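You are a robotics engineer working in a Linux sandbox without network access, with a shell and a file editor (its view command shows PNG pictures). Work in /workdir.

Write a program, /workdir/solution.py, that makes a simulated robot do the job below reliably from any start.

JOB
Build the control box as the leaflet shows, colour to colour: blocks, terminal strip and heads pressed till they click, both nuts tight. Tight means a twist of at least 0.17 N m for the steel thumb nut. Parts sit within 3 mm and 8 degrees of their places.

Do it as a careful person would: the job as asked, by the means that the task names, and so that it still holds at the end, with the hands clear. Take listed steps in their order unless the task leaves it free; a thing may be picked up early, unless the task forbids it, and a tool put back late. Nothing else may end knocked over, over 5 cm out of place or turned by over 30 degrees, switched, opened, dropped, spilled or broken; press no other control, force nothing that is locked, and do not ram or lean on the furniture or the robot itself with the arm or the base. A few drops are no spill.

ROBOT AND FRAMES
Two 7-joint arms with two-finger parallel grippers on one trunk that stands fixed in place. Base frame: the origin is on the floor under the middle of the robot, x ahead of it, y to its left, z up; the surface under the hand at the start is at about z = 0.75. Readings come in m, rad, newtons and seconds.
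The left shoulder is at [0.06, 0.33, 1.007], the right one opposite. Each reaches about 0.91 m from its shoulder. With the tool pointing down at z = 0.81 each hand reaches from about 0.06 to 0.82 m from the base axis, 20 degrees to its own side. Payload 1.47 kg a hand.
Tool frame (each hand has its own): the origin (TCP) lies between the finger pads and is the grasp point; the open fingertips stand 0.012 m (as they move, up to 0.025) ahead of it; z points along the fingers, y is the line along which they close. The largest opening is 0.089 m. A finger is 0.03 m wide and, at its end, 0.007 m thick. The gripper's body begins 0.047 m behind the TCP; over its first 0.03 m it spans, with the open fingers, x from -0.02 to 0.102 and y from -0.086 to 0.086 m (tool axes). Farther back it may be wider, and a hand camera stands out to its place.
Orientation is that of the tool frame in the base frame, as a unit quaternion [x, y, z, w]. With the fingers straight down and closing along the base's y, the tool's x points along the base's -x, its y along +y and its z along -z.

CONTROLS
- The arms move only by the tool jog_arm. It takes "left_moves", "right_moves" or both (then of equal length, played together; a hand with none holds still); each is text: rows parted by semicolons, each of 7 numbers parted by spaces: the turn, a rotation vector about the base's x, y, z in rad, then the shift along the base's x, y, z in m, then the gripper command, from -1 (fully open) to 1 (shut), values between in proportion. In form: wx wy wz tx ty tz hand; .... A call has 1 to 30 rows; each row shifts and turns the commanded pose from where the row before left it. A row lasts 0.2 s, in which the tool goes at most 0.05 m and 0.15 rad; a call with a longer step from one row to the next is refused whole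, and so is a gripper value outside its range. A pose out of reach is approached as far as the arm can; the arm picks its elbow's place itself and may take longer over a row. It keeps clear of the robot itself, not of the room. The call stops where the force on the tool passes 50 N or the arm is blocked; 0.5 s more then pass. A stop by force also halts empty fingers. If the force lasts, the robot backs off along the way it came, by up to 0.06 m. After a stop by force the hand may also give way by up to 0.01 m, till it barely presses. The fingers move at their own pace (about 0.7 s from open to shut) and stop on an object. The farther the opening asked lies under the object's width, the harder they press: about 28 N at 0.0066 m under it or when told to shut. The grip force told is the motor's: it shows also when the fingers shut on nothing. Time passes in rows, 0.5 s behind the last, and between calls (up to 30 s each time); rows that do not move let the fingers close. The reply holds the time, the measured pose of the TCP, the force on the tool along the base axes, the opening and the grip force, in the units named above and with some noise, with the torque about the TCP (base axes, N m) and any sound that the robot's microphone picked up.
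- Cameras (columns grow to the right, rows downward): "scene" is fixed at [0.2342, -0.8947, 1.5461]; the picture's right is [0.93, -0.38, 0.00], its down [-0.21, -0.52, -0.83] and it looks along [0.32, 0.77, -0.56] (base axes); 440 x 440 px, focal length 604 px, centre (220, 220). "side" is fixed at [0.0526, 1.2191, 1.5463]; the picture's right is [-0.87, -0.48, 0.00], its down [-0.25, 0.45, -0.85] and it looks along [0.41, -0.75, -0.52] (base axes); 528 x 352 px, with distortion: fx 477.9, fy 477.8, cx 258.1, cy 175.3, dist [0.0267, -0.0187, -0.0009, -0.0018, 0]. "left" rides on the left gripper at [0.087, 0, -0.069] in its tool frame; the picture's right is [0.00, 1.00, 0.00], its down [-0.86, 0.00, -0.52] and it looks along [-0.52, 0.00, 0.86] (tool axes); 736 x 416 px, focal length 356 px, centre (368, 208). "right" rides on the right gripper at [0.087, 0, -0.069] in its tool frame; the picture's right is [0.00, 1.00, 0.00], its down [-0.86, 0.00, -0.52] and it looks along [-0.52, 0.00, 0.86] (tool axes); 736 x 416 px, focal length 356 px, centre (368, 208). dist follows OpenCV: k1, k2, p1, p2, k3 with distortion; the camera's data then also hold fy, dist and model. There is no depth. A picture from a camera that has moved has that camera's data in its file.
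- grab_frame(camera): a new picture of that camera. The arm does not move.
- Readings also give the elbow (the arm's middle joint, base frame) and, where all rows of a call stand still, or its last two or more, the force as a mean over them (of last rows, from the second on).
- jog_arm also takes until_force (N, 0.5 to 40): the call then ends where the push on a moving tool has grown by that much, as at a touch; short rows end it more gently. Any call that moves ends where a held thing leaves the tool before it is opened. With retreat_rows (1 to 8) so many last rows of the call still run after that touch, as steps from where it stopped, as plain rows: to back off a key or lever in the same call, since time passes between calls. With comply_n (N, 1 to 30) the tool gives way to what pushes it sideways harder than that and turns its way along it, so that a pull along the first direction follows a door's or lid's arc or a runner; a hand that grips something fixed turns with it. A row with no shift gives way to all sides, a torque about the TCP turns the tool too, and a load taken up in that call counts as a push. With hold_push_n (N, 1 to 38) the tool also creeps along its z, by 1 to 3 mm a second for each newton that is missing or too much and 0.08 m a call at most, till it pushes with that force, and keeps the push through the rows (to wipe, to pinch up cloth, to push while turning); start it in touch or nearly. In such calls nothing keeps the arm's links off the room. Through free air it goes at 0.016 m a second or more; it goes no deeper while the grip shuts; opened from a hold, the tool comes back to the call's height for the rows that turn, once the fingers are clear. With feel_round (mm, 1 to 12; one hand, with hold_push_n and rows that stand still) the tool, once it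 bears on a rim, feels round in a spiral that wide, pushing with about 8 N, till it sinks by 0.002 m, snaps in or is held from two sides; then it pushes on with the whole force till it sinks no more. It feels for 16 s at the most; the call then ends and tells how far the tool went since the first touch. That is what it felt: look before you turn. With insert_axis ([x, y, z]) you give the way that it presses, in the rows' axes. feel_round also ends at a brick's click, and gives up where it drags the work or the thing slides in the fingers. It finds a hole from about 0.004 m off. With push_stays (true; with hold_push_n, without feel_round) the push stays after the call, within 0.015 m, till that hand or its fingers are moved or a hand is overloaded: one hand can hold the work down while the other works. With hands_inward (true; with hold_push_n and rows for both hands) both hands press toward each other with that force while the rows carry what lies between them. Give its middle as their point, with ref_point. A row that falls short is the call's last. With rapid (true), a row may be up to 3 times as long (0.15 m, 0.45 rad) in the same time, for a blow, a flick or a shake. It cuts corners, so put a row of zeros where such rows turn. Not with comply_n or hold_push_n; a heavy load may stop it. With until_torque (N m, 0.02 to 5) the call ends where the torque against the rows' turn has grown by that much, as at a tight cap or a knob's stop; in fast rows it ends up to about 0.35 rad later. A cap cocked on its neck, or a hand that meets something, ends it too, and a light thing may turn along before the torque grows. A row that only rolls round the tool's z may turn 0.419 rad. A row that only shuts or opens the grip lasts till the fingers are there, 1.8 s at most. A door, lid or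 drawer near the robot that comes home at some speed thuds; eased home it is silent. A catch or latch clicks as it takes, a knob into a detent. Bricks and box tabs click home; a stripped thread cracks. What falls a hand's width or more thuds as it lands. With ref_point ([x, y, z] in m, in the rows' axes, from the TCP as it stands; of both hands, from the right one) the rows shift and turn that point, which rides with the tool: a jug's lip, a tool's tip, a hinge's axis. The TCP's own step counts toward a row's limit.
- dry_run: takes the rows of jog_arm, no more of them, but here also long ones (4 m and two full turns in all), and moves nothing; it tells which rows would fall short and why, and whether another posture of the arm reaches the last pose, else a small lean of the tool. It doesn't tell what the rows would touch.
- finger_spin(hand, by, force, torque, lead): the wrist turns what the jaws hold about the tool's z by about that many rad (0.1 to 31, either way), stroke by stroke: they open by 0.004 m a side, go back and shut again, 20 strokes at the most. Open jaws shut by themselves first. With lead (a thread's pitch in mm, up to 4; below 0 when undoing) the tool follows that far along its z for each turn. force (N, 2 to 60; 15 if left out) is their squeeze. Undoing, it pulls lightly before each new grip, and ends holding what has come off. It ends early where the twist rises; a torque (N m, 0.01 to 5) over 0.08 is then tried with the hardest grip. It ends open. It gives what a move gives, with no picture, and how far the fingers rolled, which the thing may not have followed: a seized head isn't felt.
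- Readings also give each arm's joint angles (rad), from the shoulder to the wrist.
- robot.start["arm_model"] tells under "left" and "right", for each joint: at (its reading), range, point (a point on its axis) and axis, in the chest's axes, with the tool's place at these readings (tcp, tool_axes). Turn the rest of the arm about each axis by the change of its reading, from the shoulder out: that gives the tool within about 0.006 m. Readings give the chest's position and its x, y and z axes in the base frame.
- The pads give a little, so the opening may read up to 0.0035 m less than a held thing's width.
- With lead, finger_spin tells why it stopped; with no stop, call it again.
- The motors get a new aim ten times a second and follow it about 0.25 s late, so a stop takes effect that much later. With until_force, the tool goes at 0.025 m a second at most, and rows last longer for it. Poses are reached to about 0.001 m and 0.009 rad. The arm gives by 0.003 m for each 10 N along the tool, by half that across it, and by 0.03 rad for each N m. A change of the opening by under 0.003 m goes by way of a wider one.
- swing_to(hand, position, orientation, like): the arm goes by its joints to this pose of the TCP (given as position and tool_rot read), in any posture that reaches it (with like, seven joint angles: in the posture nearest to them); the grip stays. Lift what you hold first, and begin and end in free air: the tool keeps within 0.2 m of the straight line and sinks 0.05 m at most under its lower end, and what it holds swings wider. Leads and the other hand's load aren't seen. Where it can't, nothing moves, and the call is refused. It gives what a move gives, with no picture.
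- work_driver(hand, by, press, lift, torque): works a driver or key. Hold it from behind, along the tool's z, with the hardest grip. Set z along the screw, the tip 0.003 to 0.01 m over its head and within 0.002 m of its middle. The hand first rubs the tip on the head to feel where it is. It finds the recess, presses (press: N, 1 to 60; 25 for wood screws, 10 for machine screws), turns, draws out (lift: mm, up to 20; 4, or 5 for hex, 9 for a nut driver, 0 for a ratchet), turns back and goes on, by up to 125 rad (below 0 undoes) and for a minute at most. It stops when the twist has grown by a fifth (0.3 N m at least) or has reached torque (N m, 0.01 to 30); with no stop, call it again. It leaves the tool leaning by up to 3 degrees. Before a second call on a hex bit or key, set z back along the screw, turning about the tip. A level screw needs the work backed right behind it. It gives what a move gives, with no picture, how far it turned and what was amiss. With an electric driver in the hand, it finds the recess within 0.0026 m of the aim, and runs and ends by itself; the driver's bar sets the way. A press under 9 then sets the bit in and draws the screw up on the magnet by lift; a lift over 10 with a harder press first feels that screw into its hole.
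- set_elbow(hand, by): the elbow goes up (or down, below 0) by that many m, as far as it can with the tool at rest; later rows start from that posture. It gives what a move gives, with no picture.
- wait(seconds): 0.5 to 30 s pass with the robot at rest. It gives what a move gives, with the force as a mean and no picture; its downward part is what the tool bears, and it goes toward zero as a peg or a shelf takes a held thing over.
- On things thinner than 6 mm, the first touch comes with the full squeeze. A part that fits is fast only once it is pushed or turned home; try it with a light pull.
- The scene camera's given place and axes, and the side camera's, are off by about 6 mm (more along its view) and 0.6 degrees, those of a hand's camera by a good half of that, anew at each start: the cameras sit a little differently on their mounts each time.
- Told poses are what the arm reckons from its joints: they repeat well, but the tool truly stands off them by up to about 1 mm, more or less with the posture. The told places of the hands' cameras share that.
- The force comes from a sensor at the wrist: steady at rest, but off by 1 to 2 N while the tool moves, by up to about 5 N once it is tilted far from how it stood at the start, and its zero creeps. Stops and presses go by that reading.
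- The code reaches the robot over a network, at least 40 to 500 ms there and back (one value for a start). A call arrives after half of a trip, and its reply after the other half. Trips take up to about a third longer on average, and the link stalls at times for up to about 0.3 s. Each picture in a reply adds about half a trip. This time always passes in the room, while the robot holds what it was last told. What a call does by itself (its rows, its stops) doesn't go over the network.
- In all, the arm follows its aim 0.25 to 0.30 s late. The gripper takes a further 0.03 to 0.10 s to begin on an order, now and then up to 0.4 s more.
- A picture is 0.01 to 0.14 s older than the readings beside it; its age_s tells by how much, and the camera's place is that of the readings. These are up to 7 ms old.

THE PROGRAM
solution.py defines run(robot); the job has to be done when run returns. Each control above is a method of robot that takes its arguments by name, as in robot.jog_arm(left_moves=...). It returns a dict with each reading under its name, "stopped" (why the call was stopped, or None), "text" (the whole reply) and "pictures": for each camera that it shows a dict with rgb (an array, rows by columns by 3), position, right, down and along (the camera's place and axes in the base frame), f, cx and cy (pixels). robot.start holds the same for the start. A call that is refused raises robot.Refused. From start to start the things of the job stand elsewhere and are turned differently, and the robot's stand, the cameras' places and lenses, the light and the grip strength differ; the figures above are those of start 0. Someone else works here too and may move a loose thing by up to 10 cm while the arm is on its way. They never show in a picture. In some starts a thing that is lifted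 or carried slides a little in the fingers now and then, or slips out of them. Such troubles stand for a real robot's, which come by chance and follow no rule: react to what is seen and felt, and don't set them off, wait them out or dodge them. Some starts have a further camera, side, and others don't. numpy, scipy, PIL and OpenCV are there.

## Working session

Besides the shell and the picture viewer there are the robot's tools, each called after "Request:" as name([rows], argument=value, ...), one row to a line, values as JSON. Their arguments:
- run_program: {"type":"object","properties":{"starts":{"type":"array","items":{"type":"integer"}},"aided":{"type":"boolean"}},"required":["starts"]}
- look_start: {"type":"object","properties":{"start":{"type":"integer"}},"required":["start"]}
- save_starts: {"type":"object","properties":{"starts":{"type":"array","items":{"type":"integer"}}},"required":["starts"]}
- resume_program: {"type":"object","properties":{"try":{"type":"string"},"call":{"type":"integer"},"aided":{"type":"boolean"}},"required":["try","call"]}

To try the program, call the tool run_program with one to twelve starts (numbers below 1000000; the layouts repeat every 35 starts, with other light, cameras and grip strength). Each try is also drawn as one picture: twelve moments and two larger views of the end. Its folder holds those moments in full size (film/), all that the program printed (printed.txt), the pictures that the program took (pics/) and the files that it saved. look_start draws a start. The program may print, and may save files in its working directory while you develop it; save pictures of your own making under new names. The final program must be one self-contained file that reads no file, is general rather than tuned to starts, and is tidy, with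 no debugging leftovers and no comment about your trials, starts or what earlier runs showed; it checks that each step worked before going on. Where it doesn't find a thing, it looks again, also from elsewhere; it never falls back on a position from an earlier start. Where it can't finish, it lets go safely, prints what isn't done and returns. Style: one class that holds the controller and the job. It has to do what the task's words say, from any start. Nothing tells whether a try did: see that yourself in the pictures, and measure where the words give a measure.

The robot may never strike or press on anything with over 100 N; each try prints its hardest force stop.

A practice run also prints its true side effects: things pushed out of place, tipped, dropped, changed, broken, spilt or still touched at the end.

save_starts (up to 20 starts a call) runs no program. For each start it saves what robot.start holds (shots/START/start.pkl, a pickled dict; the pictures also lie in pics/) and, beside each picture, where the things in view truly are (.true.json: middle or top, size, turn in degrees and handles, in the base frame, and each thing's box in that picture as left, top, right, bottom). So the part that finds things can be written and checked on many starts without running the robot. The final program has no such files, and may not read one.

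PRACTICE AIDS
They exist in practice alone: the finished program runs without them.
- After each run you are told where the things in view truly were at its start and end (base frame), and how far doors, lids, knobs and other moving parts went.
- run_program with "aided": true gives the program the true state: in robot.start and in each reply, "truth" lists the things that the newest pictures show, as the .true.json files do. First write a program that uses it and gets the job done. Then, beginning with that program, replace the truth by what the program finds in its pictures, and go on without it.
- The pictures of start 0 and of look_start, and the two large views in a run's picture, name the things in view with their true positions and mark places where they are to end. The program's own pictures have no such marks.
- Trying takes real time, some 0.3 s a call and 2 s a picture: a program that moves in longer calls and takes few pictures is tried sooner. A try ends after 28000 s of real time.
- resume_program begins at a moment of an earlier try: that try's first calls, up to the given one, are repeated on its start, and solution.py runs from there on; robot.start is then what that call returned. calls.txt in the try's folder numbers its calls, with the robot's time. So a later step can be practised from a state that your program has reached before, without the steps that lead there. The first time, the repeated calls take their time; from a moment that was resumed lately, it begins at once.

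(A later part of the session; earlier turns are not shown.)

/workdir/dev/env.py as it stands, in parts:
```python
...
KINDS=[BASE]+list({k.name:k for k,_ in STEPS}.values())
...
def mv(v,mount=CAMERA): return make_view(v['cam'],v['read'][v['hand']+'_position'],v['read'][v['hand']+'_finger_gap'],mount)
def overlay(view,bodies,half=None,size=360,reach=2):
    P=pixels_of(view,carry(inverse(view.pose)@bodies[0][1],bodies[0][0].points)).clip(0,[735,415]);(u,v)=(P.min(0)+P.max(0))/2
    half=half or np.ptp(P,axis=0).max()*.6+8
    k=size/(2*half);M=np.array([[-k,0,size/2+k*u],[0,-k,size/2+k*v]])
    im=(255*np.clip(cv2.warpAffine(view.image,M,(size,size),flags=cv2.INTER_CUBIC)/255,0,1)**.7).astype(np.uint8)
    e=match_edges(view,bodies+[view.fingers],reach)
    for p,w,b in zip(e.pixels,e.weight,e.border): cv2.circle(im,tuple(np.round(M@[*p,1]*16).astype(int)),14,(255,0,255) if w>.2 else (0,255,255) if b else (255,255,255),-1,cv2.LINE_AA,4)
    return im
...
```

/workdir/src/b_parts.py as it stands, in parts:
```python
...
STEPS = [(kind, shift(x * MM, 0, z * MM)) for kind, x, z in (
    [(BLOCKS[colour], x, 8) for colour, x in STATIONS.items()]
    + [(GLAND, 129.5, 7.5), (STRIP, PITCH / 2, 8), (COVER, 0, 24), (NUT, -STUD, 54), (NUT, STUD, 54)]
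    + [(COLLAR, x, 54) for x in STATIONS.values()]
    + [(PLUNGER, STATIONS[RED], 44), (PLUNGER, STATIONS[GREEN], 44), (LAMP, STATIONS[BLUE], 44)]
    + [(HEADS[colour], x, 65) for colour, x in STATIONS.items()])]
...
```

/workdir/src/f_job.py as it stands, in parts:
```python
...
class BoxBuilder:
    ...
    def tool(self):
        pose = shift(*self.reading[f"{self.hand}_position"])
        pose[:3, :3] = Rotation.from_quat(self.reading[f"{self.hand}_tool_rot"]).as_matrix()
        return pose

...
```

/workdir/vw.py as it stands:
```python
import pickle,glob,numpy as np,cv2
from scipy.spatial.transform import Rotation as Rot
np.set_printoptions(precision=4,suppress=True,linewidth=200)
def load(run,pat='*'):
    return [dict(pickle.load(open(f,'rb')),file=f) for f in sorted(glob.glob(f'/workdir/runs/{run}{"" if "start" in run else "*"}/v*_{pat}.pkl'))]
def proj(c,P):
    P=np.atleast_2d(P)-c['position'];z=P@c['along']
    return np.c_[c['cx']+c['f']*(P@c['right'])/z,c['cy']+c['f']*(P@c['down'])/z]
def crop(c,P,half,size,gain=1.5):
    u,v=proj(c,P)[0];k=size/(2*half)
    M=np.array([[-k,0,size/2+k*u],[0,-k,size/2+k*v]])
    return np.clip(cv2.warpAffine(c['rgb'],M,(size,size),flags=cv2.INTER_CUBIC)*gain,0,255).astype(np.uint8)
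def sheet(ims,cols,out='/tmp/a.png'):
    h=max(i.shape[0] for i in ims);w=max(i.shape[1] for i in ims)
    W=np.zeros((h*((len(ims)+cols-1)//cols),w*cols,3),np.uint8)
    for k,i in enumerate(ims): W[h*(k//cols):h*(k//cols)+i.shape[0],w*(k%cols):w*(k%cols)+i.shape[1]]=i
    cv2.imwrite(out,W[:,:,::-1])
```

```bash
cd /workdir; grep -v '^      #' runs/012_start20/log.txt | grep -v ' look$' | cut -c1-220 | head -130
```

```text
STOCK collar 1.47 [ 0.598 -0.227]; collar 1.46 [ 0.621 -0.11 ]; collar 1.44 [ 0.695 -0.435]; red block 1.28 [0.698 0.219]; blue block 1.27 [ 0.338 -0.109]; start head 1.27 [ 0.806 -0.276]; pilot lamp 1.24 [ 0.412 -0.203]
== red block x-52  #56 t 78 cpu 16
  pick red block left (0.6978 0.2186 0.7500 y-4.2 t0.0) cost 3.38 lean 0.25 open 34 w 20 -> (0.5195 0.0225 0.7580 y90.7 t0.0)
    ~ locate red block sup 0.85 n 98 (0.6952 0.2173 0.7500 y-4.1 t0.0) d [-0.2  0.2  2.2 -2.7 -1.3  0. ]
    ~ fit red block sup 0.75 n 47 (0.5189 0.0227 0.8267 y90.2 t0.2) d [ 0.6  0.8 -2.3 -0.3 -0.2 -0. ]
    ~ fit red block sup 0.70 n 46 (0.5202 0.0227 0.8301 y90.2 t2.1) d [  0.4 -33.3  -2.3   1.   -0.2   3.3]
    ~ locate base sup 0.77 n 281 (0.5176 -0.0301 0.7497 y-89.3 t0.0) d [ 0.2  0.   0.6 -2.5 -0.6 -0.3]
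    ~ fit red block sup 0.71 n 25 (0.5167 0.0222 0.7775 y90.7 t0.2) d [-0.4 -3.   0.   0.   0.1  0. ]
    ~ fit red block sup 0.55 n 24 (0.5166 0.0223 0.7766 y90.7 t2.8) d [  0.2 -55.4   0.4  -0.    0.1  -0.9]
    ~ insert base sup 0.69 n 349 (0.5178 -0.0302 0.7495 y-89.3 t0.0) d [-0.4 -0.  -0.2  0.2 -0.1 -0.1]
    ~ locate base sup 0.78 n 272 (0.5176 -0.0302 0.7494 y-89.4 t0.0) d [ 0.2 -0.  -1.2 -0.2  0.  -0.6]
    ~ confirm red block sup 0.56 n 20 (0.5170 0.0220 0.7593 y-88.8 t1.0) d [-9.7 13.9  9.7  0.1  0.2  1.9]
== green block x0  #80 t 130 cpu 17
  pick green block left (0.3719 0.1990 0.7500 y70.0 t0.0) cost 0.05 lean 0.00 open 34 w 20 -> (0.5176 -0.0302 0.7574 y90.6 t0.0)
    ~ locate green block sup 0.80 n 99 (0.3702 0.2011 0.7499 y69.4 t0.0) d [-0.1 -0.1 -9.4 -1.7  2.1 -0.1]
    ~ locate cable gland sup 0.62 n 44 (0.3451 0.2671 0.7500 y57.3 t0.0) d [ -0.   -0.  -12.2  -1.5  -0.9  -0. ]
    ~ locate cover sup 0.59 n 312 (0.4526 0.2662 0.7496 y85.3 t0.1) d [-0.6 -0.7 -0.4 -0.9 -0.6 -0.4]
    ~ fit green block sup 0.72 n 63 (0.5172 -0.0302 0.8276 y90.5 t0.4) d [-0.1  1.5 -0.4 -0.9 -0.  -0.1]
    ~ fit green block sup 0.77 n 43 (0.5175 -0.0302 0.8272 y90.5 t2.9) d [  0.7 -53.8  -0.2  -0.6  -0.   -0.5]
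    ~ locate base sup 0.70 n 268 (0.5177 -0.0302 0.7496 y-89.3 t0.0) d [ 0.4 -0.2  1.6  0.1 -0.  -0.4]
    ~ locate plunger sup 0.62 n 74 (0.4783 -0.2226 0.7499 y-0.0 t0.0) d [-0.1 -0.1  0.  -2.6 -0.7 -0.1]
    ~ fit green block sup 0.60 n 26 (0.5181 -0.0296 0.7781 y91.0 t0.3) d [-0.2 -0.1  0.8  0.   0.1  0. ]
    ~ fit green block sup 0.61 n 26 (0.5183 -0.0296 0.7784 y91.1 t0.3) d [-0.1  2.5  1.1  0.2  0.1  0.3]
    ~ insert base sup 0.57 n 228 (0.5177 -0.0301 0.7500 y-89.4 t0.0) d [-0.2 -0.  -1.4  0.1  0.1  0.3]
    ~ locate base sup 0.60 n 234 (0.5179 -0.0302 0.7497 y-89.4 t0.0) d [ 0.5 -0.3 -0.2  0.1 -0.2 -0.3]
    ~ confirm green block sup 0.73 n 28 (0.5179 -0.0301 0.7584 y-89.0 t0.4) d [-7.2  2.4  6.9  0.1  0.1  0.6]
== blue block x52  #101 t 163 cpu 19
  pick blue block left (0.3381 -0.1091 0.7500 y69.9 t0.0) cost 1.07 lean 0.00 open 42 w 28 -> (0.5184 -0.0822 0.7577 y90.6 t0.0)
    ~ locate blue block sup 0.81 n 103 (0.3367 -0.1107 0.7500 y68.9 t0.0) d [ -0.2   0.2 -16.4  -1.4  -1.6   0. ]
    ~ locate pilot lamp sup 0.62 n 89 (0.4070 -0.2026 0.7499 y-0.0 t0.0) d [-0.1  0.   0.  -3.8 -1.8 -0.1]
    ~ locate base sup 0.52 n 87 (0.5167 -0.0305 0.7501 y-90.4 t0.0) d [  0.   -0.1 -18.5  -1.1  -0.3   0.1]
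    ~ fit blue block sup 0.42 n 53 (0.5184 -0.0809 0.8278 y90.7 t0.8) d [-12.2  -0.1  -1.4  -0.1   1.2   0.1]
    ~ fit blue block sup 0.53 n 53 (0.5184 -0.0831 0.8308 y90.6 t0.6) d [-9.5 -0.2 -2.1 -0.1 -1.   3.1]
    ~ locate base sup 0.75 n 164 (0.5179 -0.0301 0.7498 y-89.3 t0.0) d [-0.8  0.2  1.1  0.   0.2 -0.2]
    ~ locate mushroom head sup 0.68 n 119 (0.4061 -0.0893 0.7497 y-0.0 t0.0) d [-0.1 -0.  -0.   2.7  0.6 -0.3]
    ~ locate terminal strip sup 0.69 n 90 (0.3370 0.0334 0.7501 y70.8 t0.0) d [ -0.2   0.1 -25.   -0.6   4.7   0.1]
    ~ locate plunger sup 0.62 n 71 (0.6019 -0.0573 0.7500 y-0.0 t0.0) d [-0.1 -0.1  0.   0.4  0.2 -0. ]
    ~ locate lamp lens sup 0.56 n 104 (0.4124 -0.0107 0.7501 y-0.0 t0.0) d [-0.1  0.   0.   1.7  2.6  0.1]
    ~ fit blue block sup 0.41 n 35 (0.5184 -0.0821 0.7774 y90.5 t0.1) d [ 1.   0.4 -1.4  0.2  0.  -0. ]
    ~ fit blue block sup 0.51 n 36 (0.5183 -0.0798 0.7739 y90.4 t1.8) d [-31.7   0.1  -2.9   0.    2.3  -3.5]
    ~ insert base sup 0.73 n 130 (0.5179 -0.0298 0.7496 y-89.3 t0.0) d [ 0.1  0.2  0.   0.   0.3 -0.2]
    ~ fit blue block sup 0.42 n 37 (0.5188 -0.0816 0.7777 y90.6 t0.5) d [ 0.7  0.1 -0.7  0.   0.   0. ]
    ~ fit blue block sup 0.47 n 39 (0.5188 -0.0825 0.7795 y90.6 t4.5) d [73.3  1.5 -1.2  0.1 -0.8  1.8]
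    ~ insert base sup 0.76 n 135 (0.5178 -0.0299 0.7497 y-89.3 t0.1) d [-0.1  0.1  0.1 -0.1 -0.1  0.1]
    ~ fit blue block sup 0.45 n 37 (0.5178 -0.0819 0.7779 y90.5 t0.0) d [ 0.8  0.  -0.9 -0.1  0.   0. ]
    ~ fit blue block sup 0.45 n 37 (0.5179 -0.0823 0.7790 y90.6 t3.7) d [66.6  1.  -0.1  0.  -0.4  1.1]
    ~ insert base sup 0.72 n 122 (0.5177 -0.0297 0.7497 y-89.3 t0.1) d [ 0.   0.1 -0.7 -0.1  0.2 -0. ]
    ~ fit blue block sup 0.41 n 37 (0.5186 -0.0808 0.7780 y90.6 t0.1) d [-0.9 -0.2  0.7 -0.  -0.1  0. ]
    ~ fit blue block sup 0.50 n 42 (0.5187 -0.0818 0.7800 y90.6 t4.1) d [71.8  1.1  1.4  0.1 -1.1  2. ]
    ~ insert base sup 0.74 n 125 (0.5177 -0.0297 0.7497 y-89.3 t0.1) d [ 0.   0.2  0.7 -0.  -0.   0. ]
    ~ locate base sup 0.70 n 219 (0.5172 -0.0290 0.7499 y-89.5 t0.0) d [ 0.3  0.  -3.  -0.5  0.7 -0.1]
    ~ confirm blue block sup 0.80 n 40 (0.5177 -0.0811 0.7594 y-89.0 t1.2) d [18.9  7.   8.1 -0.  -0.1  1.5]
== cable gland x130  #151 t 231 cpu 22
  pick cable gland left (0.3451 0.2671 0.7500 y57.3 t0.0) cost 1.07 lean 0.00 open 36 w 22 -> (0.5184 -0.1585 0.7574 y-89.5 t0.0)
    ~ locate cable gland sup 0.82 n 92 (0.3444 0.2678 0.7500 y57.1 t0.0) d [ 0.1 -0.  -3.7 -0.7  0.7  0. ]
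    ~ locate cover sup 0.65 n 347 (0.4524 0.2663 0.7495 y85.3 t0.1) d [ 1.  -0.2  0.3 -0.2  0.1 -0.5]
    ~ fit cable gland sup 0.58 n 41 (0.5180 -0.1187 0.8281 y-89.6 t0.0) d [ 2.1  0.3 -3.   0.1  0.   0. ]
    ~ fit cable gland sup 0.58 n 41 (0.5180 -0.1199 0.8291 y-89.5 t0.5) d [-7.   0.3 -2.3  0.  -1.1  1. ]
    ~ locate base sup 0.75 n 123 (0.5172 -0.0290 0.7499 y-89.4 t0.0) d [ 0.1  0.3  1.7 -0.  -0.  -0.1]
    ~ locate mushroom head sup 0.65 n 127 (0.4063 -0.0897 0.7498 y-0.0 t0.0) d [-0.   0.1  0.   0.2 -0.4 -0.2]
    ~ locate plunger sup 0.67 n 74 (0.6017 -0.0575 0.7499 y-0.0 t0.0) d [ 0.  -0.   0.  -0.1 -0.2 -0.1]
    ~ locate lamp lens sup 0.53 n 54 (0.4135 -0.0120 0.7500 y-0.0 t0.0) d [ 0.  -0.   0.   1.  -1.3 -0. ]
    ~ fit cable gland sup 0.68 n 40 (0.5186 -0.1586 0.7865 y-89.4 t0.2) d [ 5.1  0.  -0.1 -0.1  0.1  0.1]
    ~ fit cable gland sup 0.79 n 38 (0.5186 -0.1607 0.7881 y-89.5 t0.8) d [-12.3   0.   -1.2  -0.1  -2.    1.7]
    ~ insert base sup 0.55 n 46 (0.5173 -0.0288 0.7499 y-89.4 t0.0) d [-0.   0.   0.3  0.1  0.2  0. ]
    ~ fit cable gland sup 0.79 n 39 (0.5184 -0.1591 0.7869 y-89.1 t0.0) d [-0.3  0.2 -1.3 -0.1  0.  -0. ]
    ~ fit cable gland sup 0.60 n 42 (0.5184 -0.1571 0.7856 y-89.1 t0.2) d [-2.4  0.1 -1.1 -0.1  2.  -1.3]
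    ~ insert base sup 0.48 n 44 (0.5169 -0.0284 0.7500 y-89.5 t0.0) d [-0.1 -0.1 -1.8 -0.4  0.4  0.1]
    ~ fit cable gland sup 0.72 n 39 (0.5171 -0.1583 0.7860 y-89.1 t0.4) d [ 2.  -0.1  0.2 -0.  -0.   0. ]
    ~ fit cable gland sup 0.74 n 39 (0.5171 -0.1576 0.7855 y-89.1 t1.3) d [17.9  0.2  0.2 -0.   0.6 -0.5]
    ~ insert base sup 0.32 n 48 (0.5169 -0.0284 0.7499 y-89.5 t0.0) d [ 0.  -0.1 -0.  -0.1  0.  -0. ]
    ~ fit cable gland sup 0.79 n 39 (0.5178 -0.1582 0.7865 y-89.4 t0.3) d [ 0.9  0.  -0.4 -0.  -0.  -0. ]
    ~ fit cable gland sup 0.83 n 40 (0.5178 -0.1571 0.7857 y-89.4 t1.4) d [20.3  0.3 -0.6 -0.1  1.1 -0.9]
    ~ insert base sup 0.41 n 45 (0.5169 -0.0285 0.7499 y-89.4 t0.0) d [ 0.1 -0.   0.5  0.1 -0.1 -0.1]
    ~ fit cable gland sup 0.72 n 39 (0.5183 -0.1586 0.7864 y-89.5 t0.3) d [-1.8  0.2 -0.6  0.  -0.  -0. ]
    ~ fit cable gland sup 0.72 n 39 (0.5183 -0.1587 0.7864 y-89.5 t0.5) d [-6.1  0.2 -0.7  0.  -0.1  0. ]
    ~ insert base sup 0.44 n 45 (0.5169 -0.0284 0.7499 y-89.5 t0.0) d [-0.  -0.1 -0.5 -0.1  0.1  0. ]
    ~ fit cable gland sup 0.76 n 39 (0.5181 -0.1575 0.7858 y-89.4 t0.1) d [ 0.5 -0.1  0.3 -0.   0.   0. ]
    ~ fit cable gland sup 0.76 n 39 (0.5181 -0.1576 0.7859 y-89.4 t0.1) d [-0.7 -0.1  0.4 -0.  -0.1  0.1]
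    ~ insert base sup 0.44 n 45 (0.5168 -0.0285 0.7498 y-89.5 t0.0) d [ 0.1 -0.  -0.3 -0.1 -0.1 -0.1]
    ~ fit cable gland sup 0.74 n 39 (0.5182 -0.1586 0.7866 y-89.4 t0.1) d [-0.2 -0.1  0.4 -0.  -0.  -0. ]
    ~ fit cable gland sup 0.74 n 38 (0.5182 -0.1582 0.7863 y-89.4 t0.3) d [ 4.  -0.1  0.3 -0.   0.3 -0.3]
    ~ insert base sup 0.45 n 46 (0.5167 -0.0286 0.7498 y-89.5 t0.0) d [ 0.  -0.1 -0.4 -0.  -0.1 -0. ]
    ~ fit cable gland sup 0.74 n 39 (0.5181 -0.1583 0.7858 y-89.4 t0.1) d [-0.9  0.2 -0.9  0.  -0.  -0. ]
    ~ fit cable gland sup 0.74 n 39 (0.5181 -0.1586 0.7860 y-89.4 t0.3) d [-6.5  0.1 -0.9  0.  -0.3  0.2]
    ~ insert base sup 0.44 n 46 (0.5167 -0.0286 0.7498 y-89.5 t0.0) d [ 0.  -0.  -0.3 -0.1  0.   0. ]
!! SETBACK #233 in insert RuntimeError('the cable gland does not go into its place')
  put_down
    ~ fit cable gland sup 0.44 n 40 (0.3602 -0.1549 0.8046 y-89.5 t0.2) d [-3.9  0.  -0.3 -0.  -0.1 -0. ]
    ~ fit cable gland sup 0.71 n 43 (0.3602 -0.1524 0.8026 y-89.5 t0.4) d [ 6.4  0.2 -0.2 -0.   2.4 -2. ]
    ~ locate pilot lamp sup 0.62 n 84 (0.4082 -0.2033 0.7500 y0.0 t0.0) d [-0.  -0.  -0.  -1.1 -0.3 -0. ]
    ~ locate base sup 0.64 n 89 (0.5166 -0.0252 0.7500 y-89.7 t0.0) d [-0.3  0.3 -3.1 -0.1  3.3 -0. ]
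== cable gland x130  #239 t 359 cpu 25
  pick cable gland left (0.3599 -0.1553 0.7501 y-89.5 t0.2) cost 1.02 lean 0.00 open 36 w 22 -> (0.5173 -0.1547 0.7575 y-89.7 t0.0)
    ~ locate cable gland sup 0.82 n 92 (0.3598 -0.1555 0.7501 y-89.5 t0.0) d [-0.   0.  -0.6 -0.1 -0.3  0.1]
    ~ locate pilot lamp sup 0.67 n 84 (0.4080 -0.2037 0.7500 y-0.0 t0.0) d [-0.  -0.   0.  -0.1 -0.4 -0. ]
    ~ locate base sup 0.68 n 76 (0.5163 -0.0256 0.7498 y-89.6 t0.0) d [-0.2  0.3  2.2 -0.3 -0.4 -0.2]
    ~ fit cable gland sup 0.50 n 41 (0.5171 -0.1152 0.8273 y-89.5 t0.1) d [ 1.7  0.1 -0.2  0.   0.   0. ]
    ~ fit cable gland sup 0.64 n 39 (0.5171 -0.1160 0.8279 y-89.5 t0.5) d [ 8.3  0.2 -0.2  0.  -0.8  0.6]
    ~ locate base sup 0.72 n 127 (0.5169 -0.0250 0.7498 y-89.7 t0.0) d [ 0.1  0.3 -1.8  0.6  0.6 -0.2]
    ~ locate pilot lamp sup 0.69 n 85 (0.4094 -0.2030 0.7499 y0.0 t0.0) d [-0.1  0.   0.   1.4  0.7 -0.1]
    ~ locate mushroom head sup 0.63 n 127 (0.4066 -0.0899 0.7498 y-0.0 t0.0) d [-0.   0.1 -0.   2.4  1.1 -0.2]
    ~ locate lamp lens sup 0.52 n 57 (0.4137 -0.0123 0.7500 y-0.0 t0.0) d [ 0.  -0.  -0.   1.2 -1.6 -0. ]
    ~ fit cable gland sup 0.78 n 39 (0.5180 -0.1549 0.7865 y-89.7 t0.1) d [ 3.1  0.  -0.  -0.   0.   0. ]
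    ~ fit cable gland sup 0.81 n 39 (0.5180 -0.1566 0.7879 y-89.7 t1.0) d [-16.3  -0.1  -0.    0.   -1.7   1.4]
    ~ insert base sup 0.57 n 43 (0.5170 -0.0248 0.7498 y-89.6 t0.0) d [ 0.   0.   0.5  0.1  0.2 -0. ]
    ~ locate base sup 0.58 n 141 (0.5168 -0.0248 0.7498 y-89.7 t0.0) d [ 0.3  0.2 -0.2 -0.2  0.  -0.2]
    ~ confirm cable gland sup 0.76 n 92 (0.5180 -0.1547 0.7586 y-89.4 t2.2) d [36.2 11.3  3.5  0.4 -0.4  1.4]
== terminal strip x26  #261 t 392 cpu 27
  pick terminal strip left (0.3406 0.0293 0.7500 y70.8 t0.0) cost 1.77 lean 0.00 open 46 w 32 -> (0.5170 -0.0508 0.7578 y90.3 t0.0)
    ~ locate terminal strip sup 0.74 n 96 (0.3386 0.0324 0.7501 y71.0 t0.0) d [ 0.1  0.1  4.6 -2.   3.1  0.1]
    ~ locate base sup 0.61 n 90 (0.5132 -0.0257 0.7502 y-89.7 t0.0) d [ 0.4 -0.3 -0.9 -3.7 -0.9  0.2]
    ~ locate lamp lens sup 0.53 n 102 (0.4120 -0.0097 0.7497 y-0.0 t0.0) d [-0.1 -0.1  0.  -0.4  1.  -0.3]
    ~ fit terminal strip sup 0.65 n 54 (0.5133 -0.0506 0.8281 y89.9 t0.9) d [-8.3 -0.3  1.8  0.   0.7  0.1]
    ~ fit terminal strip sup 0.76 n 34 (0.5134 -0.0523 0.8298 y89.8 t3.2) d [-51.    0.3  -0.6   0.1  -1.    1.9]
    ~ locate base sup 0.73 n 218 (0.5168 -0.0251 0.7496 y-89.7 t0.1) d [-1.5  0.2 -0.1  3.7  0.6 -0.4]
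    ~ locate mushroom head sup 0.67 n 113 (0.4062 -0.0892 0.7497 y-0.0 t0.0) d [-0.2 -0.   0.   2.9 -0.6 -0.3]
    ~ locate lamp lens sup 0.55 n 102 (0.4120 -0.0100 0.7499 y-0.0 t0.0) d [ 0.   0.   0.  -0.5  0.7 -0.1]
!! SETBACK #271 in insert RuntimeError('there is no way to let go of the terminal strip as it is held')
  put_down
    ~ fit terminal strip sup 0.86 n 53 (0.6096 0.0039 0.8270 y150.3 t0.3) d [ 0.3 -0.7 -2.4 -0.3 -0.3 -0. ]
    ~ fit terminal strip sup 0.85 n 51 (0.6093 0.0040 0.8266 y150.3 t0.5) d [-2.6 -4.2 -2.7 -0.5 -0.1 -0.4]
    ~ locate mushroom head sup 0.61 n 133 (0.4067 -0.0887 0.7497 y-0.0 t0.0) d [ 0.  -0.1 -0.   0.5  0.5 -0.3]
    ~ locate base sup 0.63 n 159 (0.5168 -0.0257 0.7497 y-90.0 t0.0) d [-0.2 -0.2 -5.  -0.  -0.6 -0.3]
== terminal strip x26  #277 t 424 cpu 30
  pick terminal strip left (0.6100 0.0060 0.7525 y150.3 t0.2) cost 1.73 lean 0.00 open 46 w 32 -> (0.5168 -0.0517 0.7577 y90.0 t0.0)
    ~ locate terminal strip sup 0.74 n 96 (0.6094 0.0066 0.7501 y149.4 t0.0) d [ -0.1   0.1 -14.9  -0.7   0.6   0.1]
    ~ locate plunger sup 0.68 n 72 (0.6012 -0.0577 0.7500 y0.0 t0.0) d [ 0.1 -0.   0.  -0.1  0.   0. ]
    ~ locate base sup 0.57 n 176 (0.5167 -0.0256 0.7498 y-89.9 t0.0) d [-0.2 -0.2  1.2 -0.1  0.1 -0.2]
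    ~ fit terminal strip sup 0.66 n 58 (0.5164 -0.0518 0.8274 y90.3 t0.2) d [-2.9 -0.1 -0.6 -0.1  0.2  0.1]
```

View /workdir/runs/012_start20/film.png

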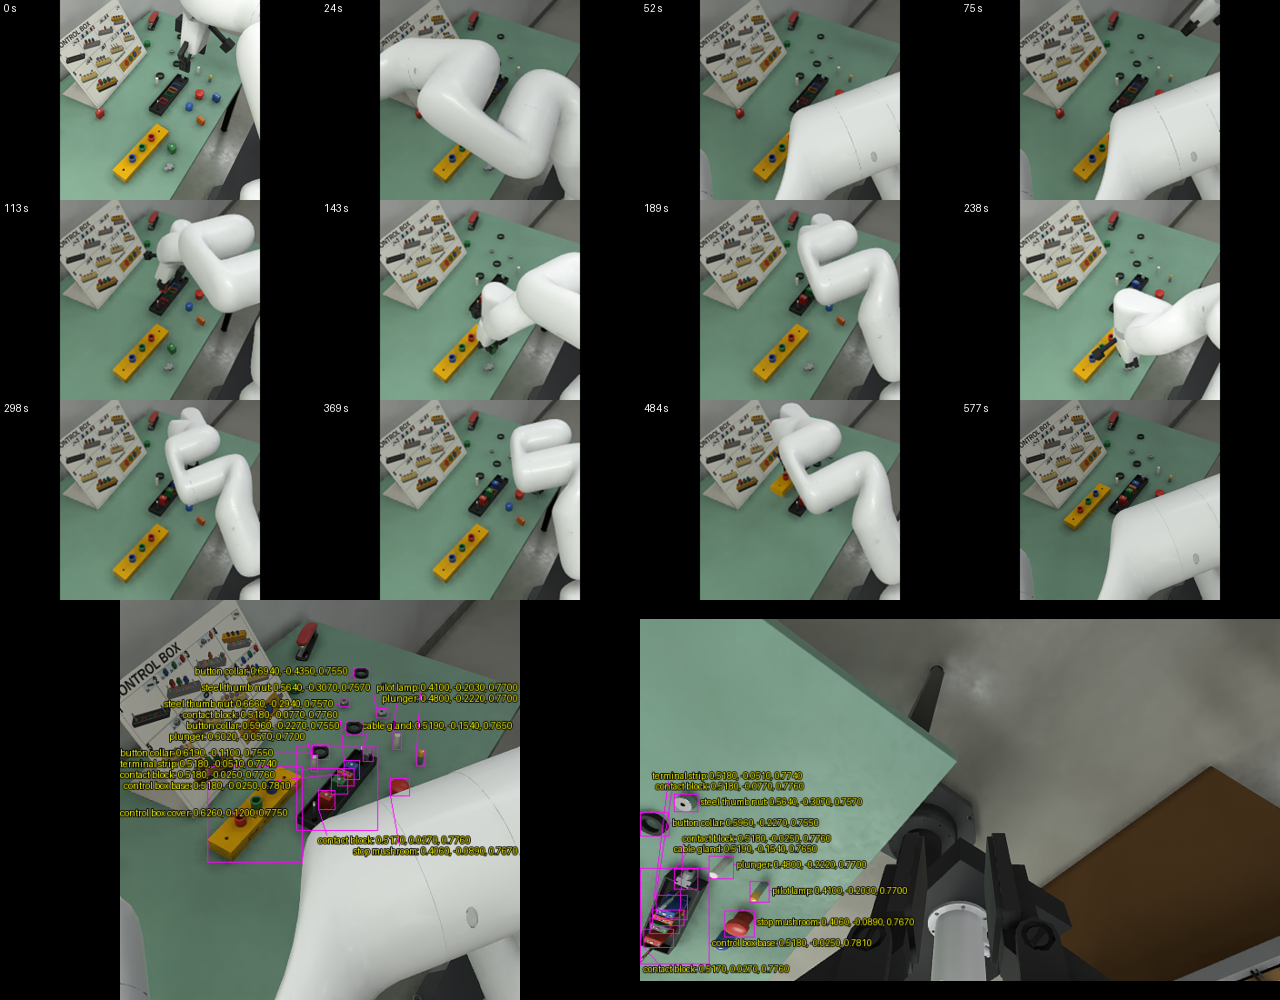

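```bash
cd /workdir && cat >> dev/env.py <<'EOF'
KN={k.name:k for k in KINDS}
def looks(run): return sorted(int(f[-13:-9]) for f in glob.glob(f'/workdir/runs/{run}/v*_look.pkl'))
def look(run,n,cls=None):
    """-> builder restored at that picture, view, raw dict"""
    n=[k for k in looks(run) if k>=n][0]
    v=pickle.load(open(f'/workdir/runs/{run}/v{n:04d}_look.pkl','rb'));v['cam']['rgb']=cv2.imdecode(v['cam']['rgb'],-1);v['n']=n
    b=(cls or BoxBuilder)(Record(start=v['read'],Refused=KeyError));d=v['state'];vars(b).update(d)
    b.things=[Record(**{**t,'kind':KN[t['kind']],'seat':t['seat'] if t['step'] is None else STEPS[t['step']][1]}) for t in d['things']]
    b.anchor=None if d['anchor'] is None else b.things[d['anchor']];b.held=None if d['held'] is None else b.things[d['held']]
    b.last_view=view=mv(v,b.mounts[b.hand]);return b,view,v
def label(im,t):
    im=np.ascontiguousarray(im);cv2.putText(im,t,(3,13),0,.45,(0,0,0),3,cv2.LINE_AA);cv2.putText(im,t,(3,13),0,.45,(255,255,255),1,cv2.LINE_AA);return im
EOF
cat > dev/h.py <<'EOF'
# h.py run n n n : overlay of held part
exec(open('/workdir/dev/env.py').read())
ims=[]
for a in sys.argv[1:]:
    if 'start' in a: run=a;continue
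    b,view,v=look(run,int(a))
    t=b.held
    if t: ims.append(label(overlay(view,[(t.kind.mesh,view.tool@b.grip)],size=400),'%d %s'%(v['n'],t.kind.name)))
    else: ims.append(label(cv2.resize(v['cam']['rgb'],(400,226)),str(v['n'])))
sheet(ims,4)
EOF
for s in 20 2 5; do echo "-- $s"; grep -E '^(==|!!|  pick|  put|END)' runs/012_start$s/log.txt | cut -c1-150 | awk '{k=$1 $2 $3; if(c[k]++<3) print}'; done; grep -E 'look|fit (cover|blue)' runs/012_start20/log.txt | grep -B1 fit | cut -c1-130 | sed -n '1,6p;19,40p'
```

```text
-- 20
== red block x-52  #56 t 78 cpu 16
  pick red block left (0.6978 0.2186 0.7500 y-4.2 t0.0) cost 3.38 lean 0.25 open 34 w 20 -> (0.5195 0.0225 0.7580 y90.7 t0.0)
== green block x0  #80 t 130 cpu 17
  pick green block left (0.3719 0.1990 0.7500 y70.0 t0.0) cost 0.05 lean 0.00 open 34 w 20 -> (0.5176 -0.0302 0.7574 y90.6 t0.0)
== blue block x52  #101 t 163 cpu 19
  pick blue block left (0.3381 -0.1091 0.7500 y69.9 t0.0) cost 1.07 lean 0.00 open 42 w 28 -> (0.5184 -0.0822 0.7577 y90.6 t0.0)
== cable gland x130  #151 t 231 cpu 22
  pick cable gland left (0.3451 0.2671 0.7500 y57.3 t0.0) cost 1.07 lean 0.00 open 36 w 22 -> (0.5184 -0.1585 0.7574 y-89.5 t0.0)
!! SETBACK #233 in insert RuntimeError('the cable gland does not go into its place')
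  put_down
== cable gland x130  #239 t 359 cpu 25
  pick cable gland left (0.3599 -0.1553 0.7501 y-89.5 t0.2) cost 1.02 lean 0.00 open 36 w 22 -> (0.5173 -0.1547 0.7575 y-89.7 t0.0)
== terminal strip x26  #261 t 392 cpu 27
  pick terminal strip left (0.3406 0.0293 0.7500 y70.8 t0.0) cost 1.77 lean 0.00 open 46 w 32 -> (0.5170 -0.0508 0.7578 y90.3 t0.0)
!! SETBACK #271 in insert RuntimeError('there is no way to let go of the terminal strip as it is held')
  put_down
== terminal strip x26  #277 t 424 cpu 30
  pick terminal strip left (0.6100 0.0060 0.7525 y150.3 t0.2) cost 1.73 lean 0.00 open 46 w 32 -> (0.5168 -0.0517 0.7577 y90.0 t0.0)
== cover x0  #300 t 459 cpu 32
  pick cover left (0.4524 0.2663 0.7495 y85.3 t0.1) cost 0.20 lean 0.00 open 72 w 58 -> (0.5166 -0.0253 0.7735 y-89.7 t0.1)
!! SETBACK #314 in insert RuntimeError('the cover does not sit as it was gripped')
  put_down
== cover x0  #320 t 504 cpu 34
  pick cover left (0.6255 0.1193 0.7498 y-89.7 t0.3) cost 0.14 lean 0.00 open 72 w 58 -> (0.5157 -0.0254 0.7739 y-89.9 t0.1)
!! SETBACK #330 in insert RuntimeError('the cover does not sit as it was gripped')
!! SETBACK #333 in put_down RuntimeError('the cover does not sit as it was gripped')
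!! SETBACK #336 in put_down RuntimeError('the cover does not sit as it was gripped')
!! SETBACK #339 in put_down RuntimeError('the cover does not sit as it was gripped')
!! SETBACK #342 in put_down RuntimeError('the cover does not sit as it was gripped')
!! SETBACK #345 in put_down RuntimeError('the cover does not sit as it was gripped')
!! SETBACK #348 in put_down RuntimeError('the cover does not sit as it was gripped')
!! SETBACK #351 in put_down RuntimeError('the cover does not sit as it was gripped')
!! SETBACK #354 in put_down RuntimeError('the cover does not sit as it was gripped')
!! SETBACK #357 in put_down RuntimeError('the cover does not sit as it was gripped')
!! SETBACK #360 in put_down RuntimeError('the cover does not sit as it was gripped')
!! SETBACK #360 in persist RuntimeError(RuntimeError('the cover does not sit as it was gripped'))
END t 577.3 cpu 39.746679291
-- 2
== red block x-52  #56 t 72 cpu 15
  pick red block left (0.5997 0.1917 0.7500 y165.5 t0.0) cost 1.14 lean 0.00 open 42 w 28 -> (0.5409 -0.1007 0.7581 y86.9 t0.0)
== green block x0  #80 t 120 cpu 17
  pick green block left (0.5162 0.2504 0.7500 y32.5 t0.0) cost 0.08 lean 0.00 open 34 w 20 -> (0.5419 -0.0482 0.7578 y86.8 t0.1)
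== blue block x52  #103 t 152 cpu 19
  pick blue block left (0.6741 0.2406 0.7507 y56.8 t0.0) cost 1.13 lean 0.00 open 42 w 28 -> (0.5449 0.0034 0.7580 y-93.1 t0.1)
== cable gland x130  #126 t 187 cpu 20
  pick cable gland right (0.5222 0.1095 0.7500 y76.4 t0.0) cost 1.13 lean 0.00 open 36 w 22 -> (0.5491 0.0808 0.7573 y86.8 t0.1)
== terminal strip x26  #150 t 230 cpu 22
  pick terminal strip right (0.3773 -0.0044 0.7500 y50.2 t0.0) cost 1.72 lean 0.00 open 46 w 32 -> (0.5437 -0.0228 0.7578 y86.9 t0.0)
== cover x0  #173 t 263 cpu 23
  pick cover left (0.5689 0.4208 0.7503 y-154.4 t0.0) cost 0.18 lean 0.00 open 72 w 58 -> (0.5423 -0.0486 0.7737 y86.9 t0.1)
== thumb nut x-97  #197 t 305 cpu 25
  pick thumb nut left (0.4316 0.1039 0.7498 y-0.0 t0.0) cost 0.02 lean 0.00 open 38 w 24 -> (0.5372 -0.1457 0.8101 y-33.1 t0.3)
!! SETBACK #216 in fit_part RuntimeError('the nut is not tight: the grip shut on nothing')
== thumb nut x-97  #216 t 353 cpu 27
  pick thumb nut right (0.7393 -0.1610 0.7499 y-0.0 t0.0) cost 0.06 lean 0.00 open 38 w 24 -> (0.5373 -0.1458 0.8099 y71.9 t0.1)
== thumb nut x97  #247 t 548 cpu 30
!! SETBACK #247 in fit_part RuntimeError('no hand can get at the part')
!! SETBACK #247 in fit_part RuntimeError('no hand can get at the part')
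!! SETBACK #247 in fit_part RuntimeError('no hand can get at the part')
END t 570.0 cpu 44.262246374
-- 5
== red block x-52  #56 t 76 cpu 13
  pick red block left (0.4386 0.2771 0.7500 y17.4 t0.0) cost 1.15 lean 0.00 open 42 w 28 -> (0.4701 0.0494 0.7580 y-87.8 t0.0)
== green block x0  #107 t 158 cpu 16
  pick green block left (0.4507 0.5130 0.7500 y93.3 t0.0) cost 0.04 lean 0.00 open 34 w 20 -> (0.4670 0.1007 0.7582 y92.2 t0.0)
== blue block x52  #130 t 193 cpu 17
  pick blue block left (0.4531 0.4019 0.7504 y5.6 t0.0) cost 1.42 lean 0.00 open 42 w 28 -> (0.4652 0.1529 0.7582 y-87.8 t0.0)
== cable gland x130  #152 t 227 cpu 19
  pick cable gland left (0.4647 0.3475 0.7500 y-110.4 t0.0) cost 1.16 lean 0.00 open 36 w 22 -> (0.4618 0.2300 0.7576 y92.2 t0.0)
!! SETBACK #160 in insert RuntimeError('the cable gland slipped out of the fingers')
== cable gland x130  #160 t 249 cpu 19
  pick cable gland left (0.4671 0.2541 0.7499 y124.2 t0.0) cost 1.12 lean 0.00 open 36 w 22 -> (0.4627 0.2307 0.7575 y91.9 t0.0)
== terminal strip x26  #185 t 290 cpu 21
  pick terminal strip right (0.3567 0.1605 0.7502 y48.6 t0.0) cost 1.80 lean 0.00 open 46 w 32 -> (0.4661 0.1267 0.7581 y92.2 t0.0)
!! SETBACK #198 in insert RuntimeError('there is no way to let go of the terminal strip as it is held')
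  put_down
== terminal strip x26  #204 t 333 cpu 23
  pick terminal strip right (0.5552 0.1357 0.7524 y32.2 t0.1) cost 1.70 lean 0.00 open 46 w 32 -> (0.4661 0.1272 0.7578 y92.3 t0.0)
!! SETBACK #214 in insert RuntimeError('there is no way to let go of the terminal strip as it is held')
  put_down
== terminal strip x26  #220 t 364 cpu 26
  pick terminal strip right (0.5556 0.1346 0.7525 y32.0 t0.2) cost 1.73 lean 0.00 open 46 w 32 -> (0.4663 0.1272 0.7578 y92.3 t0.0)
!! SETBACK #230 in insert RuntimeError('there is no way to let go of the terminal strip as it is held')
  put_down
!! SETBACK #246 in insert RuntimeError('there is no way to let go of the terminal strip as it is held')
!! SETBACK #262 in insert RuntimeError('there is no way to let go of the terminal strip as it is held')
!! SETBACK #278 in insert RuntimeError('there is no way to let go of the terminal strip as it is held')
!! SETBACK #294 in insert RuntimeError('there is no way to let go of the terminal strip as it is held')
!! SETBACK #310 in insert RuntimeError('there is no way to let go of the terminal strip as it is held')
!! SETBACK #326 in insert RuntimeError('there is no way to let go of the terminal strip as it is held')
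!! SETBACK #342 in insert RuntimeError('there is no way to let go of the terminal strip as it is held')
!! SETBACK #358 in insert RuntimeError('there is no way to let go of the terminal strip as it is held')
!! SETBACK #374 in insert RuntimeError('there is no way to let go of the terminal strip as it is held')
!! SETBACK #374 in persist RuntimeError(RuntimeError('there is no way to let go of the terminal strip as it is held'))
END t 671.3 cpu 46.981491344
    #111 look
    ~ fit blue block sup 0.42 n 53 (0.5184 -0.0809 0.8278 y90.7 t0.8) d [-12.2  -0.1  -1.4  -0.1   1.2   0.1]
    ~ fit blue block sup 0.53 n 53 (0.5184 -0.0831 0.8308 y90.6 t0.6) d [-9.5 -0.2 -2.1 -0.1 -1.   3.1]
    #115 look
    ~ fit blue block sup 0.41 n 35 (0.5184 -0.0821 0.7774 y90.5 t0.1) d [ 1.   0.4 -1.4  0.2  0.  -0. ]
    ~ fit blue block sup 0.51 n 36 (0.5183 -0.0798 0.7739 y90.4 t1.8) d [-31.7   0.1  -2.9   0.    2.3  -3.5]
    ~ fit cover sup 0.40 n 234 (0.5972 -0.0240 0.8279 y-89.8 t0.7) d [-2.6  3.1 -0.2 -0.2  0.1  0.1]
    #314 look
    ~ fit cover sup 0.40 n 234 (0.5163 -0.0240 0.7979 y-89.8 t0.2) d [ 1.7 -1.6  0.9  0.1  0.2 -0. ]
    ~ fit cover sup 0.41 n 234 (0.5163 -0.0240 0.7979 y-89.8 t0.2) d [ 1.5 -1.5  0.9  0.1  0.1 -0. ]
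    #317 look
    ~ fit cover sup 0.41 n 234 (0.6253 0.1197 0.8277 y-89.8 t0.1) d [ 2.3 -0.5  0.5  0.   0.2  0. ]
    ~ fit cover sup 0.41 n 234 (0.6253 0.1197 0.8277 y-89.8 t0.1) d [ 2.6 -0.6  0.6  0.   0.2  0. ]
--
    #330 look
    ~ fit cover sup 0.39 n 234 (0.5954 -0.0252 0.8278 y-89.9 t0.3) d [-0.4  3.6 -0.4 -0.2 -0.3 -0.1]
    ~ fit cover sup 0.40 n 235 (0.5954 -0.0253 0.8277 y-89.9 t0.4) d [-1.8  3.7 -0.5 -0.2 -0.3 -0.2]
    #333 look
    ~ fit cover sup 0.40 n 234 (0.6249 0.1199 0.8278 y-90.0 t0.2) d [ 1.1  2.2 -0.7 -0.1 -0.1 -0.1]
    ~ fit cover sup 0.39 n 235 (0.6249 0.1198 0.8276 y-90.0 t0.1) d [-1.2  2.1 -0.3 -0.1 -0.2 -0.3]
    #336 look
    ~ fit cover sup 0.38 n 234 (0.6249 0.1199 0.8278 y-90.0 t0.2) d [ 1.   2.1 -0.7 -0.1 -0.1 -0.1]
    ~ fit cover sup 0.38 n 235 (0.6249 0.1198 0.8276 y-90.0 t0.1) d [-1.1  1.9 -0.1 -0.1 -0.2 -0.3]
    #339 look
    ~ fit cover sup 0.40 n 234 (0.6251 0.1197 0.8273 y-89.5 t0.3) d [ 1.3  1.9 -0.7 -0.1 -0.1 -0.1]
    ~ fit cover sup 0.40 n 235 (0.6251 0.1197 0.8271 y-89.5 t0.4) d [-1.   1.9 -0.3 -0.1 -0.2 -0.3]
    #342 look
    ~ fit cover sup 0.39 n 234 (0.6249 0.1200 0.8279 y-90.0 t0.2) d [ 0.9  2.1 -0.4 -0.1 -0.1 -0.1]
```

```bash
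cd /workdir && export OMP_NUM_THREADS=1 && python dev/h.py 012_start20 66 70 90 111 115 165 314 333 012_start2 206 210 226 230 && sed -n '/^== thumb nut x-97  #197/,/^== thumb nut x97/p' runs/012_start2/log.txt | cut -c1-200 | grep -v 'locate' | sed 's/ q [-0-9. ]*/ /'
```

```text
== thumb nut x-97  #197 t 305 cpu 25
  pick thumb nut left (0.4316 0.1039 0.7498 y-0.0 t0.0) cost 0.02 lean 0.00 open 38 w 24 -> (0.5372 -0.1457 0.8101 y-33.1 t0.3)
      #198 jog_a l  t 306.5 [0.5423, -0.0471, 0.859] F [-0.2, 0.7, -0.3] gap 0.0643 
      #199 jog_a l  t 309.9 [0.4314, 0.1044, 0.8384] F [0.1, 0.3, 0.1] gap 0.0384 
    #201 look
      #202 jog_a l 5 t 314.5 [0.4317, 0.1042, 0.7918] F [-0.1, 0.6, 0.1] gap 0.0384 
      #203 jog_a l 5 t 316.0 [0.4315, 0.1033, 0.7798] F [-0.2, 0.4, 0.2] gap 0.0384 
      #204 jog_a l  t 317.3 [0.4313, 0.1033, 0.7795] F [-0.3, 0.4, 0.1] gap 0.024 
      #205 jog_a l  t 321.0 [0.5186, -0.1096, 0.8691] F [-0.1, 0.5, -0.4] gap 0.024 
    #207 look
    ~ fit thumb nut sup 0.46 n 55 (0.5183 -0.1089 0.8392 y-33.2 t0.8) d [-5.5 -2.5 -0.  -0.4  0.7 -0. ]
    ~ fit thumb nut sup 0.45 n 62 (0.5141 -0.1003 0.8318 y-33.2 t4.3) d [73.8 37.4  0.3 -4.6  9.3 -7.4]
      #208 jog_a l  t 325.0 [0.5385, -0.147, 0.8688] F [0.0, 0.6, -0.5] gap 0.024 
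      #209 jog_a l  t 326.1 [0.5371, -0.1464, 0.8551] F [-0.2, 0.4, -0.6] gap 0.024 
    #211 look
    ~ fit thumb nut sup 0.41 n 49 (0.5365 -0.1456 0.8253 y-32.9 t0.3) d [-4.8 -2.1  0.   0.  -0.  -0. ]
    ~ fit thumb nut sup 0.56 n 56 (0.5322 -0.1381 0.8189 y-33.0 t4.3) d [66.4 33.9 -0.2 -4.2  7.5 -6.4]
    ~ insert cover sup 0.90 n 131 (0.5426 -0.0490 0.7738 y86.9 t0.1) d [ 0.2 -0.  -0.1  0.  -0.1 -0.2]
      #212 jog_a l  t 328.7 [0.5407, -0.1517, 0.8578] F [0.1, 0.6, -0.5] gap 0.024 
      #213 jog_a l  t 329.7 [0.5409, -0.1518, 0.8544] F [-0.1, 0.6, -0.4] gap 0.024 
      #214 jog_a l 3 t 331.4 [0.5417, -0.1517, 0.8449] F [-0.1, 0.6, -0.3] gap 0.024 
      #215 finge l  t 351.4 [0.5417, -0.1513, 0.8408] F [0.2, 0.2, -0.1] gap 0.0 the grip shut on nothing {'fingers rolled': 2.793, 'strokes': 2}
      #216 jog_a l  t 352.8 [0.5418, -0.1513, 0.8408] F [0.2, 0.3, -0.3] gap 0.034 
!! SETBACK #216 in fit_part RuntimeError('the nut is not tight: the grip shut on nothing')
== thumb nut x-97  #216 t 353 cpu 27
  search thumb nut(0.5380 -0.1457 0.8081 y-33.0 t0.3)
      #217 jog_a l  t 359.4 [0.3387, 0.683, 1.0774] F [0.1, 0.4, -0.1] gap 0.034 
      #218 swing l  t 360.7 [0.3393, 0.6825, 1.0768] F [-0.2, 0.4, 0.3] gap 0.034 
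      #219 jog_a r  t 365.9 [0.467, -0.1451, 0.891] F [0.0, -0.8, 0.2] gap 0.0888 
    #221 look
  found (0.5280 -0.2076 0.7649 y180.0 t180.0)
  pick thumb nut right (0.7393 -0.1610 0.7499 y-0.0 t0.0) cost 0.06 lean 0.00 open 38 w 24 -> (0.5373 -0.1458 0.8099 y71.9 t0.1)
      #222 jog_a r  t 369.2 [0.467, -0.1453, 0.891] F [0.1, -0.9, 0.2] gap 0.0888 
      #223 jog_a r  t 373.2 [0.7402, -0.1605, 0.8165] F [0.2, -0.2, 0.1] gap 0.0388 
    #225 look
      #226 jog_a r 5 t 376.9 [0.7382, -0.1614, 0.7909] F [0.1, -0.1, 0.0] gap 0.0388 
      #227 jog_a r 5 t 378.2 [0.738, -0.1613, 0.7791] F [0.2, 0.0, 0.0] gap 0.0388 
      #228 jog_a r  t 379.7 [0.7379, -0.1611, 0.7791] F [0.2, -0.2, 0.0] gap 0.024 
      #229 jog_a r  t 383.7 [0.5366, -0.1458, 0.8681] F [-0.1, -0.2, -0.4] gap 0.024 
    #231 look
    ~ fit thumb nut sup 0.45 n 47 (0.5368 -0.1457 0.8386 y71.7 t0.3) d [ 5.7 -3.7 -0.  -0.1 -0.  -0.1]
    ~ fit thumb nut sup 0.35 n 101 (0.5229 -0.1662 0.8259 y69.2 t34.1) d [-495.4  325.8    0.9  -14.   -20.6  -12.7]
      #232 jog_a r  t 387.3 [0.5375, -0.1454, 0.8683] F [0.0, -0.1, -0.4] gap 0.024 
      #233 jog_a r  t 388.3 [0.5375, -0.1466, 0.8546] F [0.0, -0.2, -0.3] gap 0.024 
    #235 look
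    ~ fit thumb nut sup 0.44 n 49 (0.5378 -0.1467 0.8252 y72.1 t0.4) d [ 2.5 -1.5  0.  -0.   0.  -0. ]
    ~ fit thumb nut sup 0.42 n 49 (0.5370 -0.1478 0.8241 y72.1 t0.4) d [-2.1  1.5 -0.  -0.8 -1.1 -1.1]
    ~ insert cover sup 0.71 n 238 (0.5427 -0.0491 0.7737 y87.0 t0.1) d [ 0.2 -0.2  0.2 -0.  -0.1  0. ]
      #236 jog_a r  t 390.8 [0.5374, -0.1453, 0.8501] F [0.0, -0.1, -0.4] gap 0.024 
      #237 jog_a r  t 391.9 [0.5377, -0.1462, 0.8467] F [0.0, 0.0, -0.3] gap 0.024 
      #238 jog_a r  t 392.9 [0.5375, -0.1462, 0.8457] F [0.0, 0.0, -0.4] gap 0.024 
      #239 jog_a r 3 t 394.8 [0.5373, -0.1458, 0.8391] F [0.3, 0.2, 0.2] gap 0.0236 stopped in row 5 (right hand): TOUCH 
      #240 finge r  t 434.7 [0.5377, -0.145, 0.8379] F [0.2, 0.1, 0.0] gap 0.036 {'fingers rolled': 12.008, 'strokes': 5}
      #241 finge r  t 481.0 [0.5365, -0.146, 0.8358] F [0.0, 0.0, 0.1] gap 0.0369 {'fingers rolled': 12.008, 'strokes': 5}
      #242 finge r  t 529.1 [0.5368, -0.1458, 0.8351] F [0.1, 0.0, 0.1] gap 0.036 {'fingers rolled': 12.008, 'strokes': 5}
      #243 finge r  t 543.8 [0.5364, -0.1463, 0.8349] F [-0.1, 0.0, 0.1] gap 0.036 the twist at the wrist rose to the torque asked for {'fingers rolled': 1.396, 'strokes
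      #244 jog_a r  t 545.4 [0.5364, -0.1463, 0.8348] F [-0.1, -0.1, 0.2] gap 0.034 
      #245 jog_a r  t 546.5 [0.5363, -0.146, 0.8648] F [0.1, 0.0, 0.1] gap 0.034 
    #247 look
    ~ confirm thumb nut sup 0.48 n 86 (0.5361 -0.1458 0.8040 y86.6 t1.8) d [11.4 27.8  0.   0.5 -0.5  0.5]
== thumb nut x97  #247 t 548 cpu 30
```

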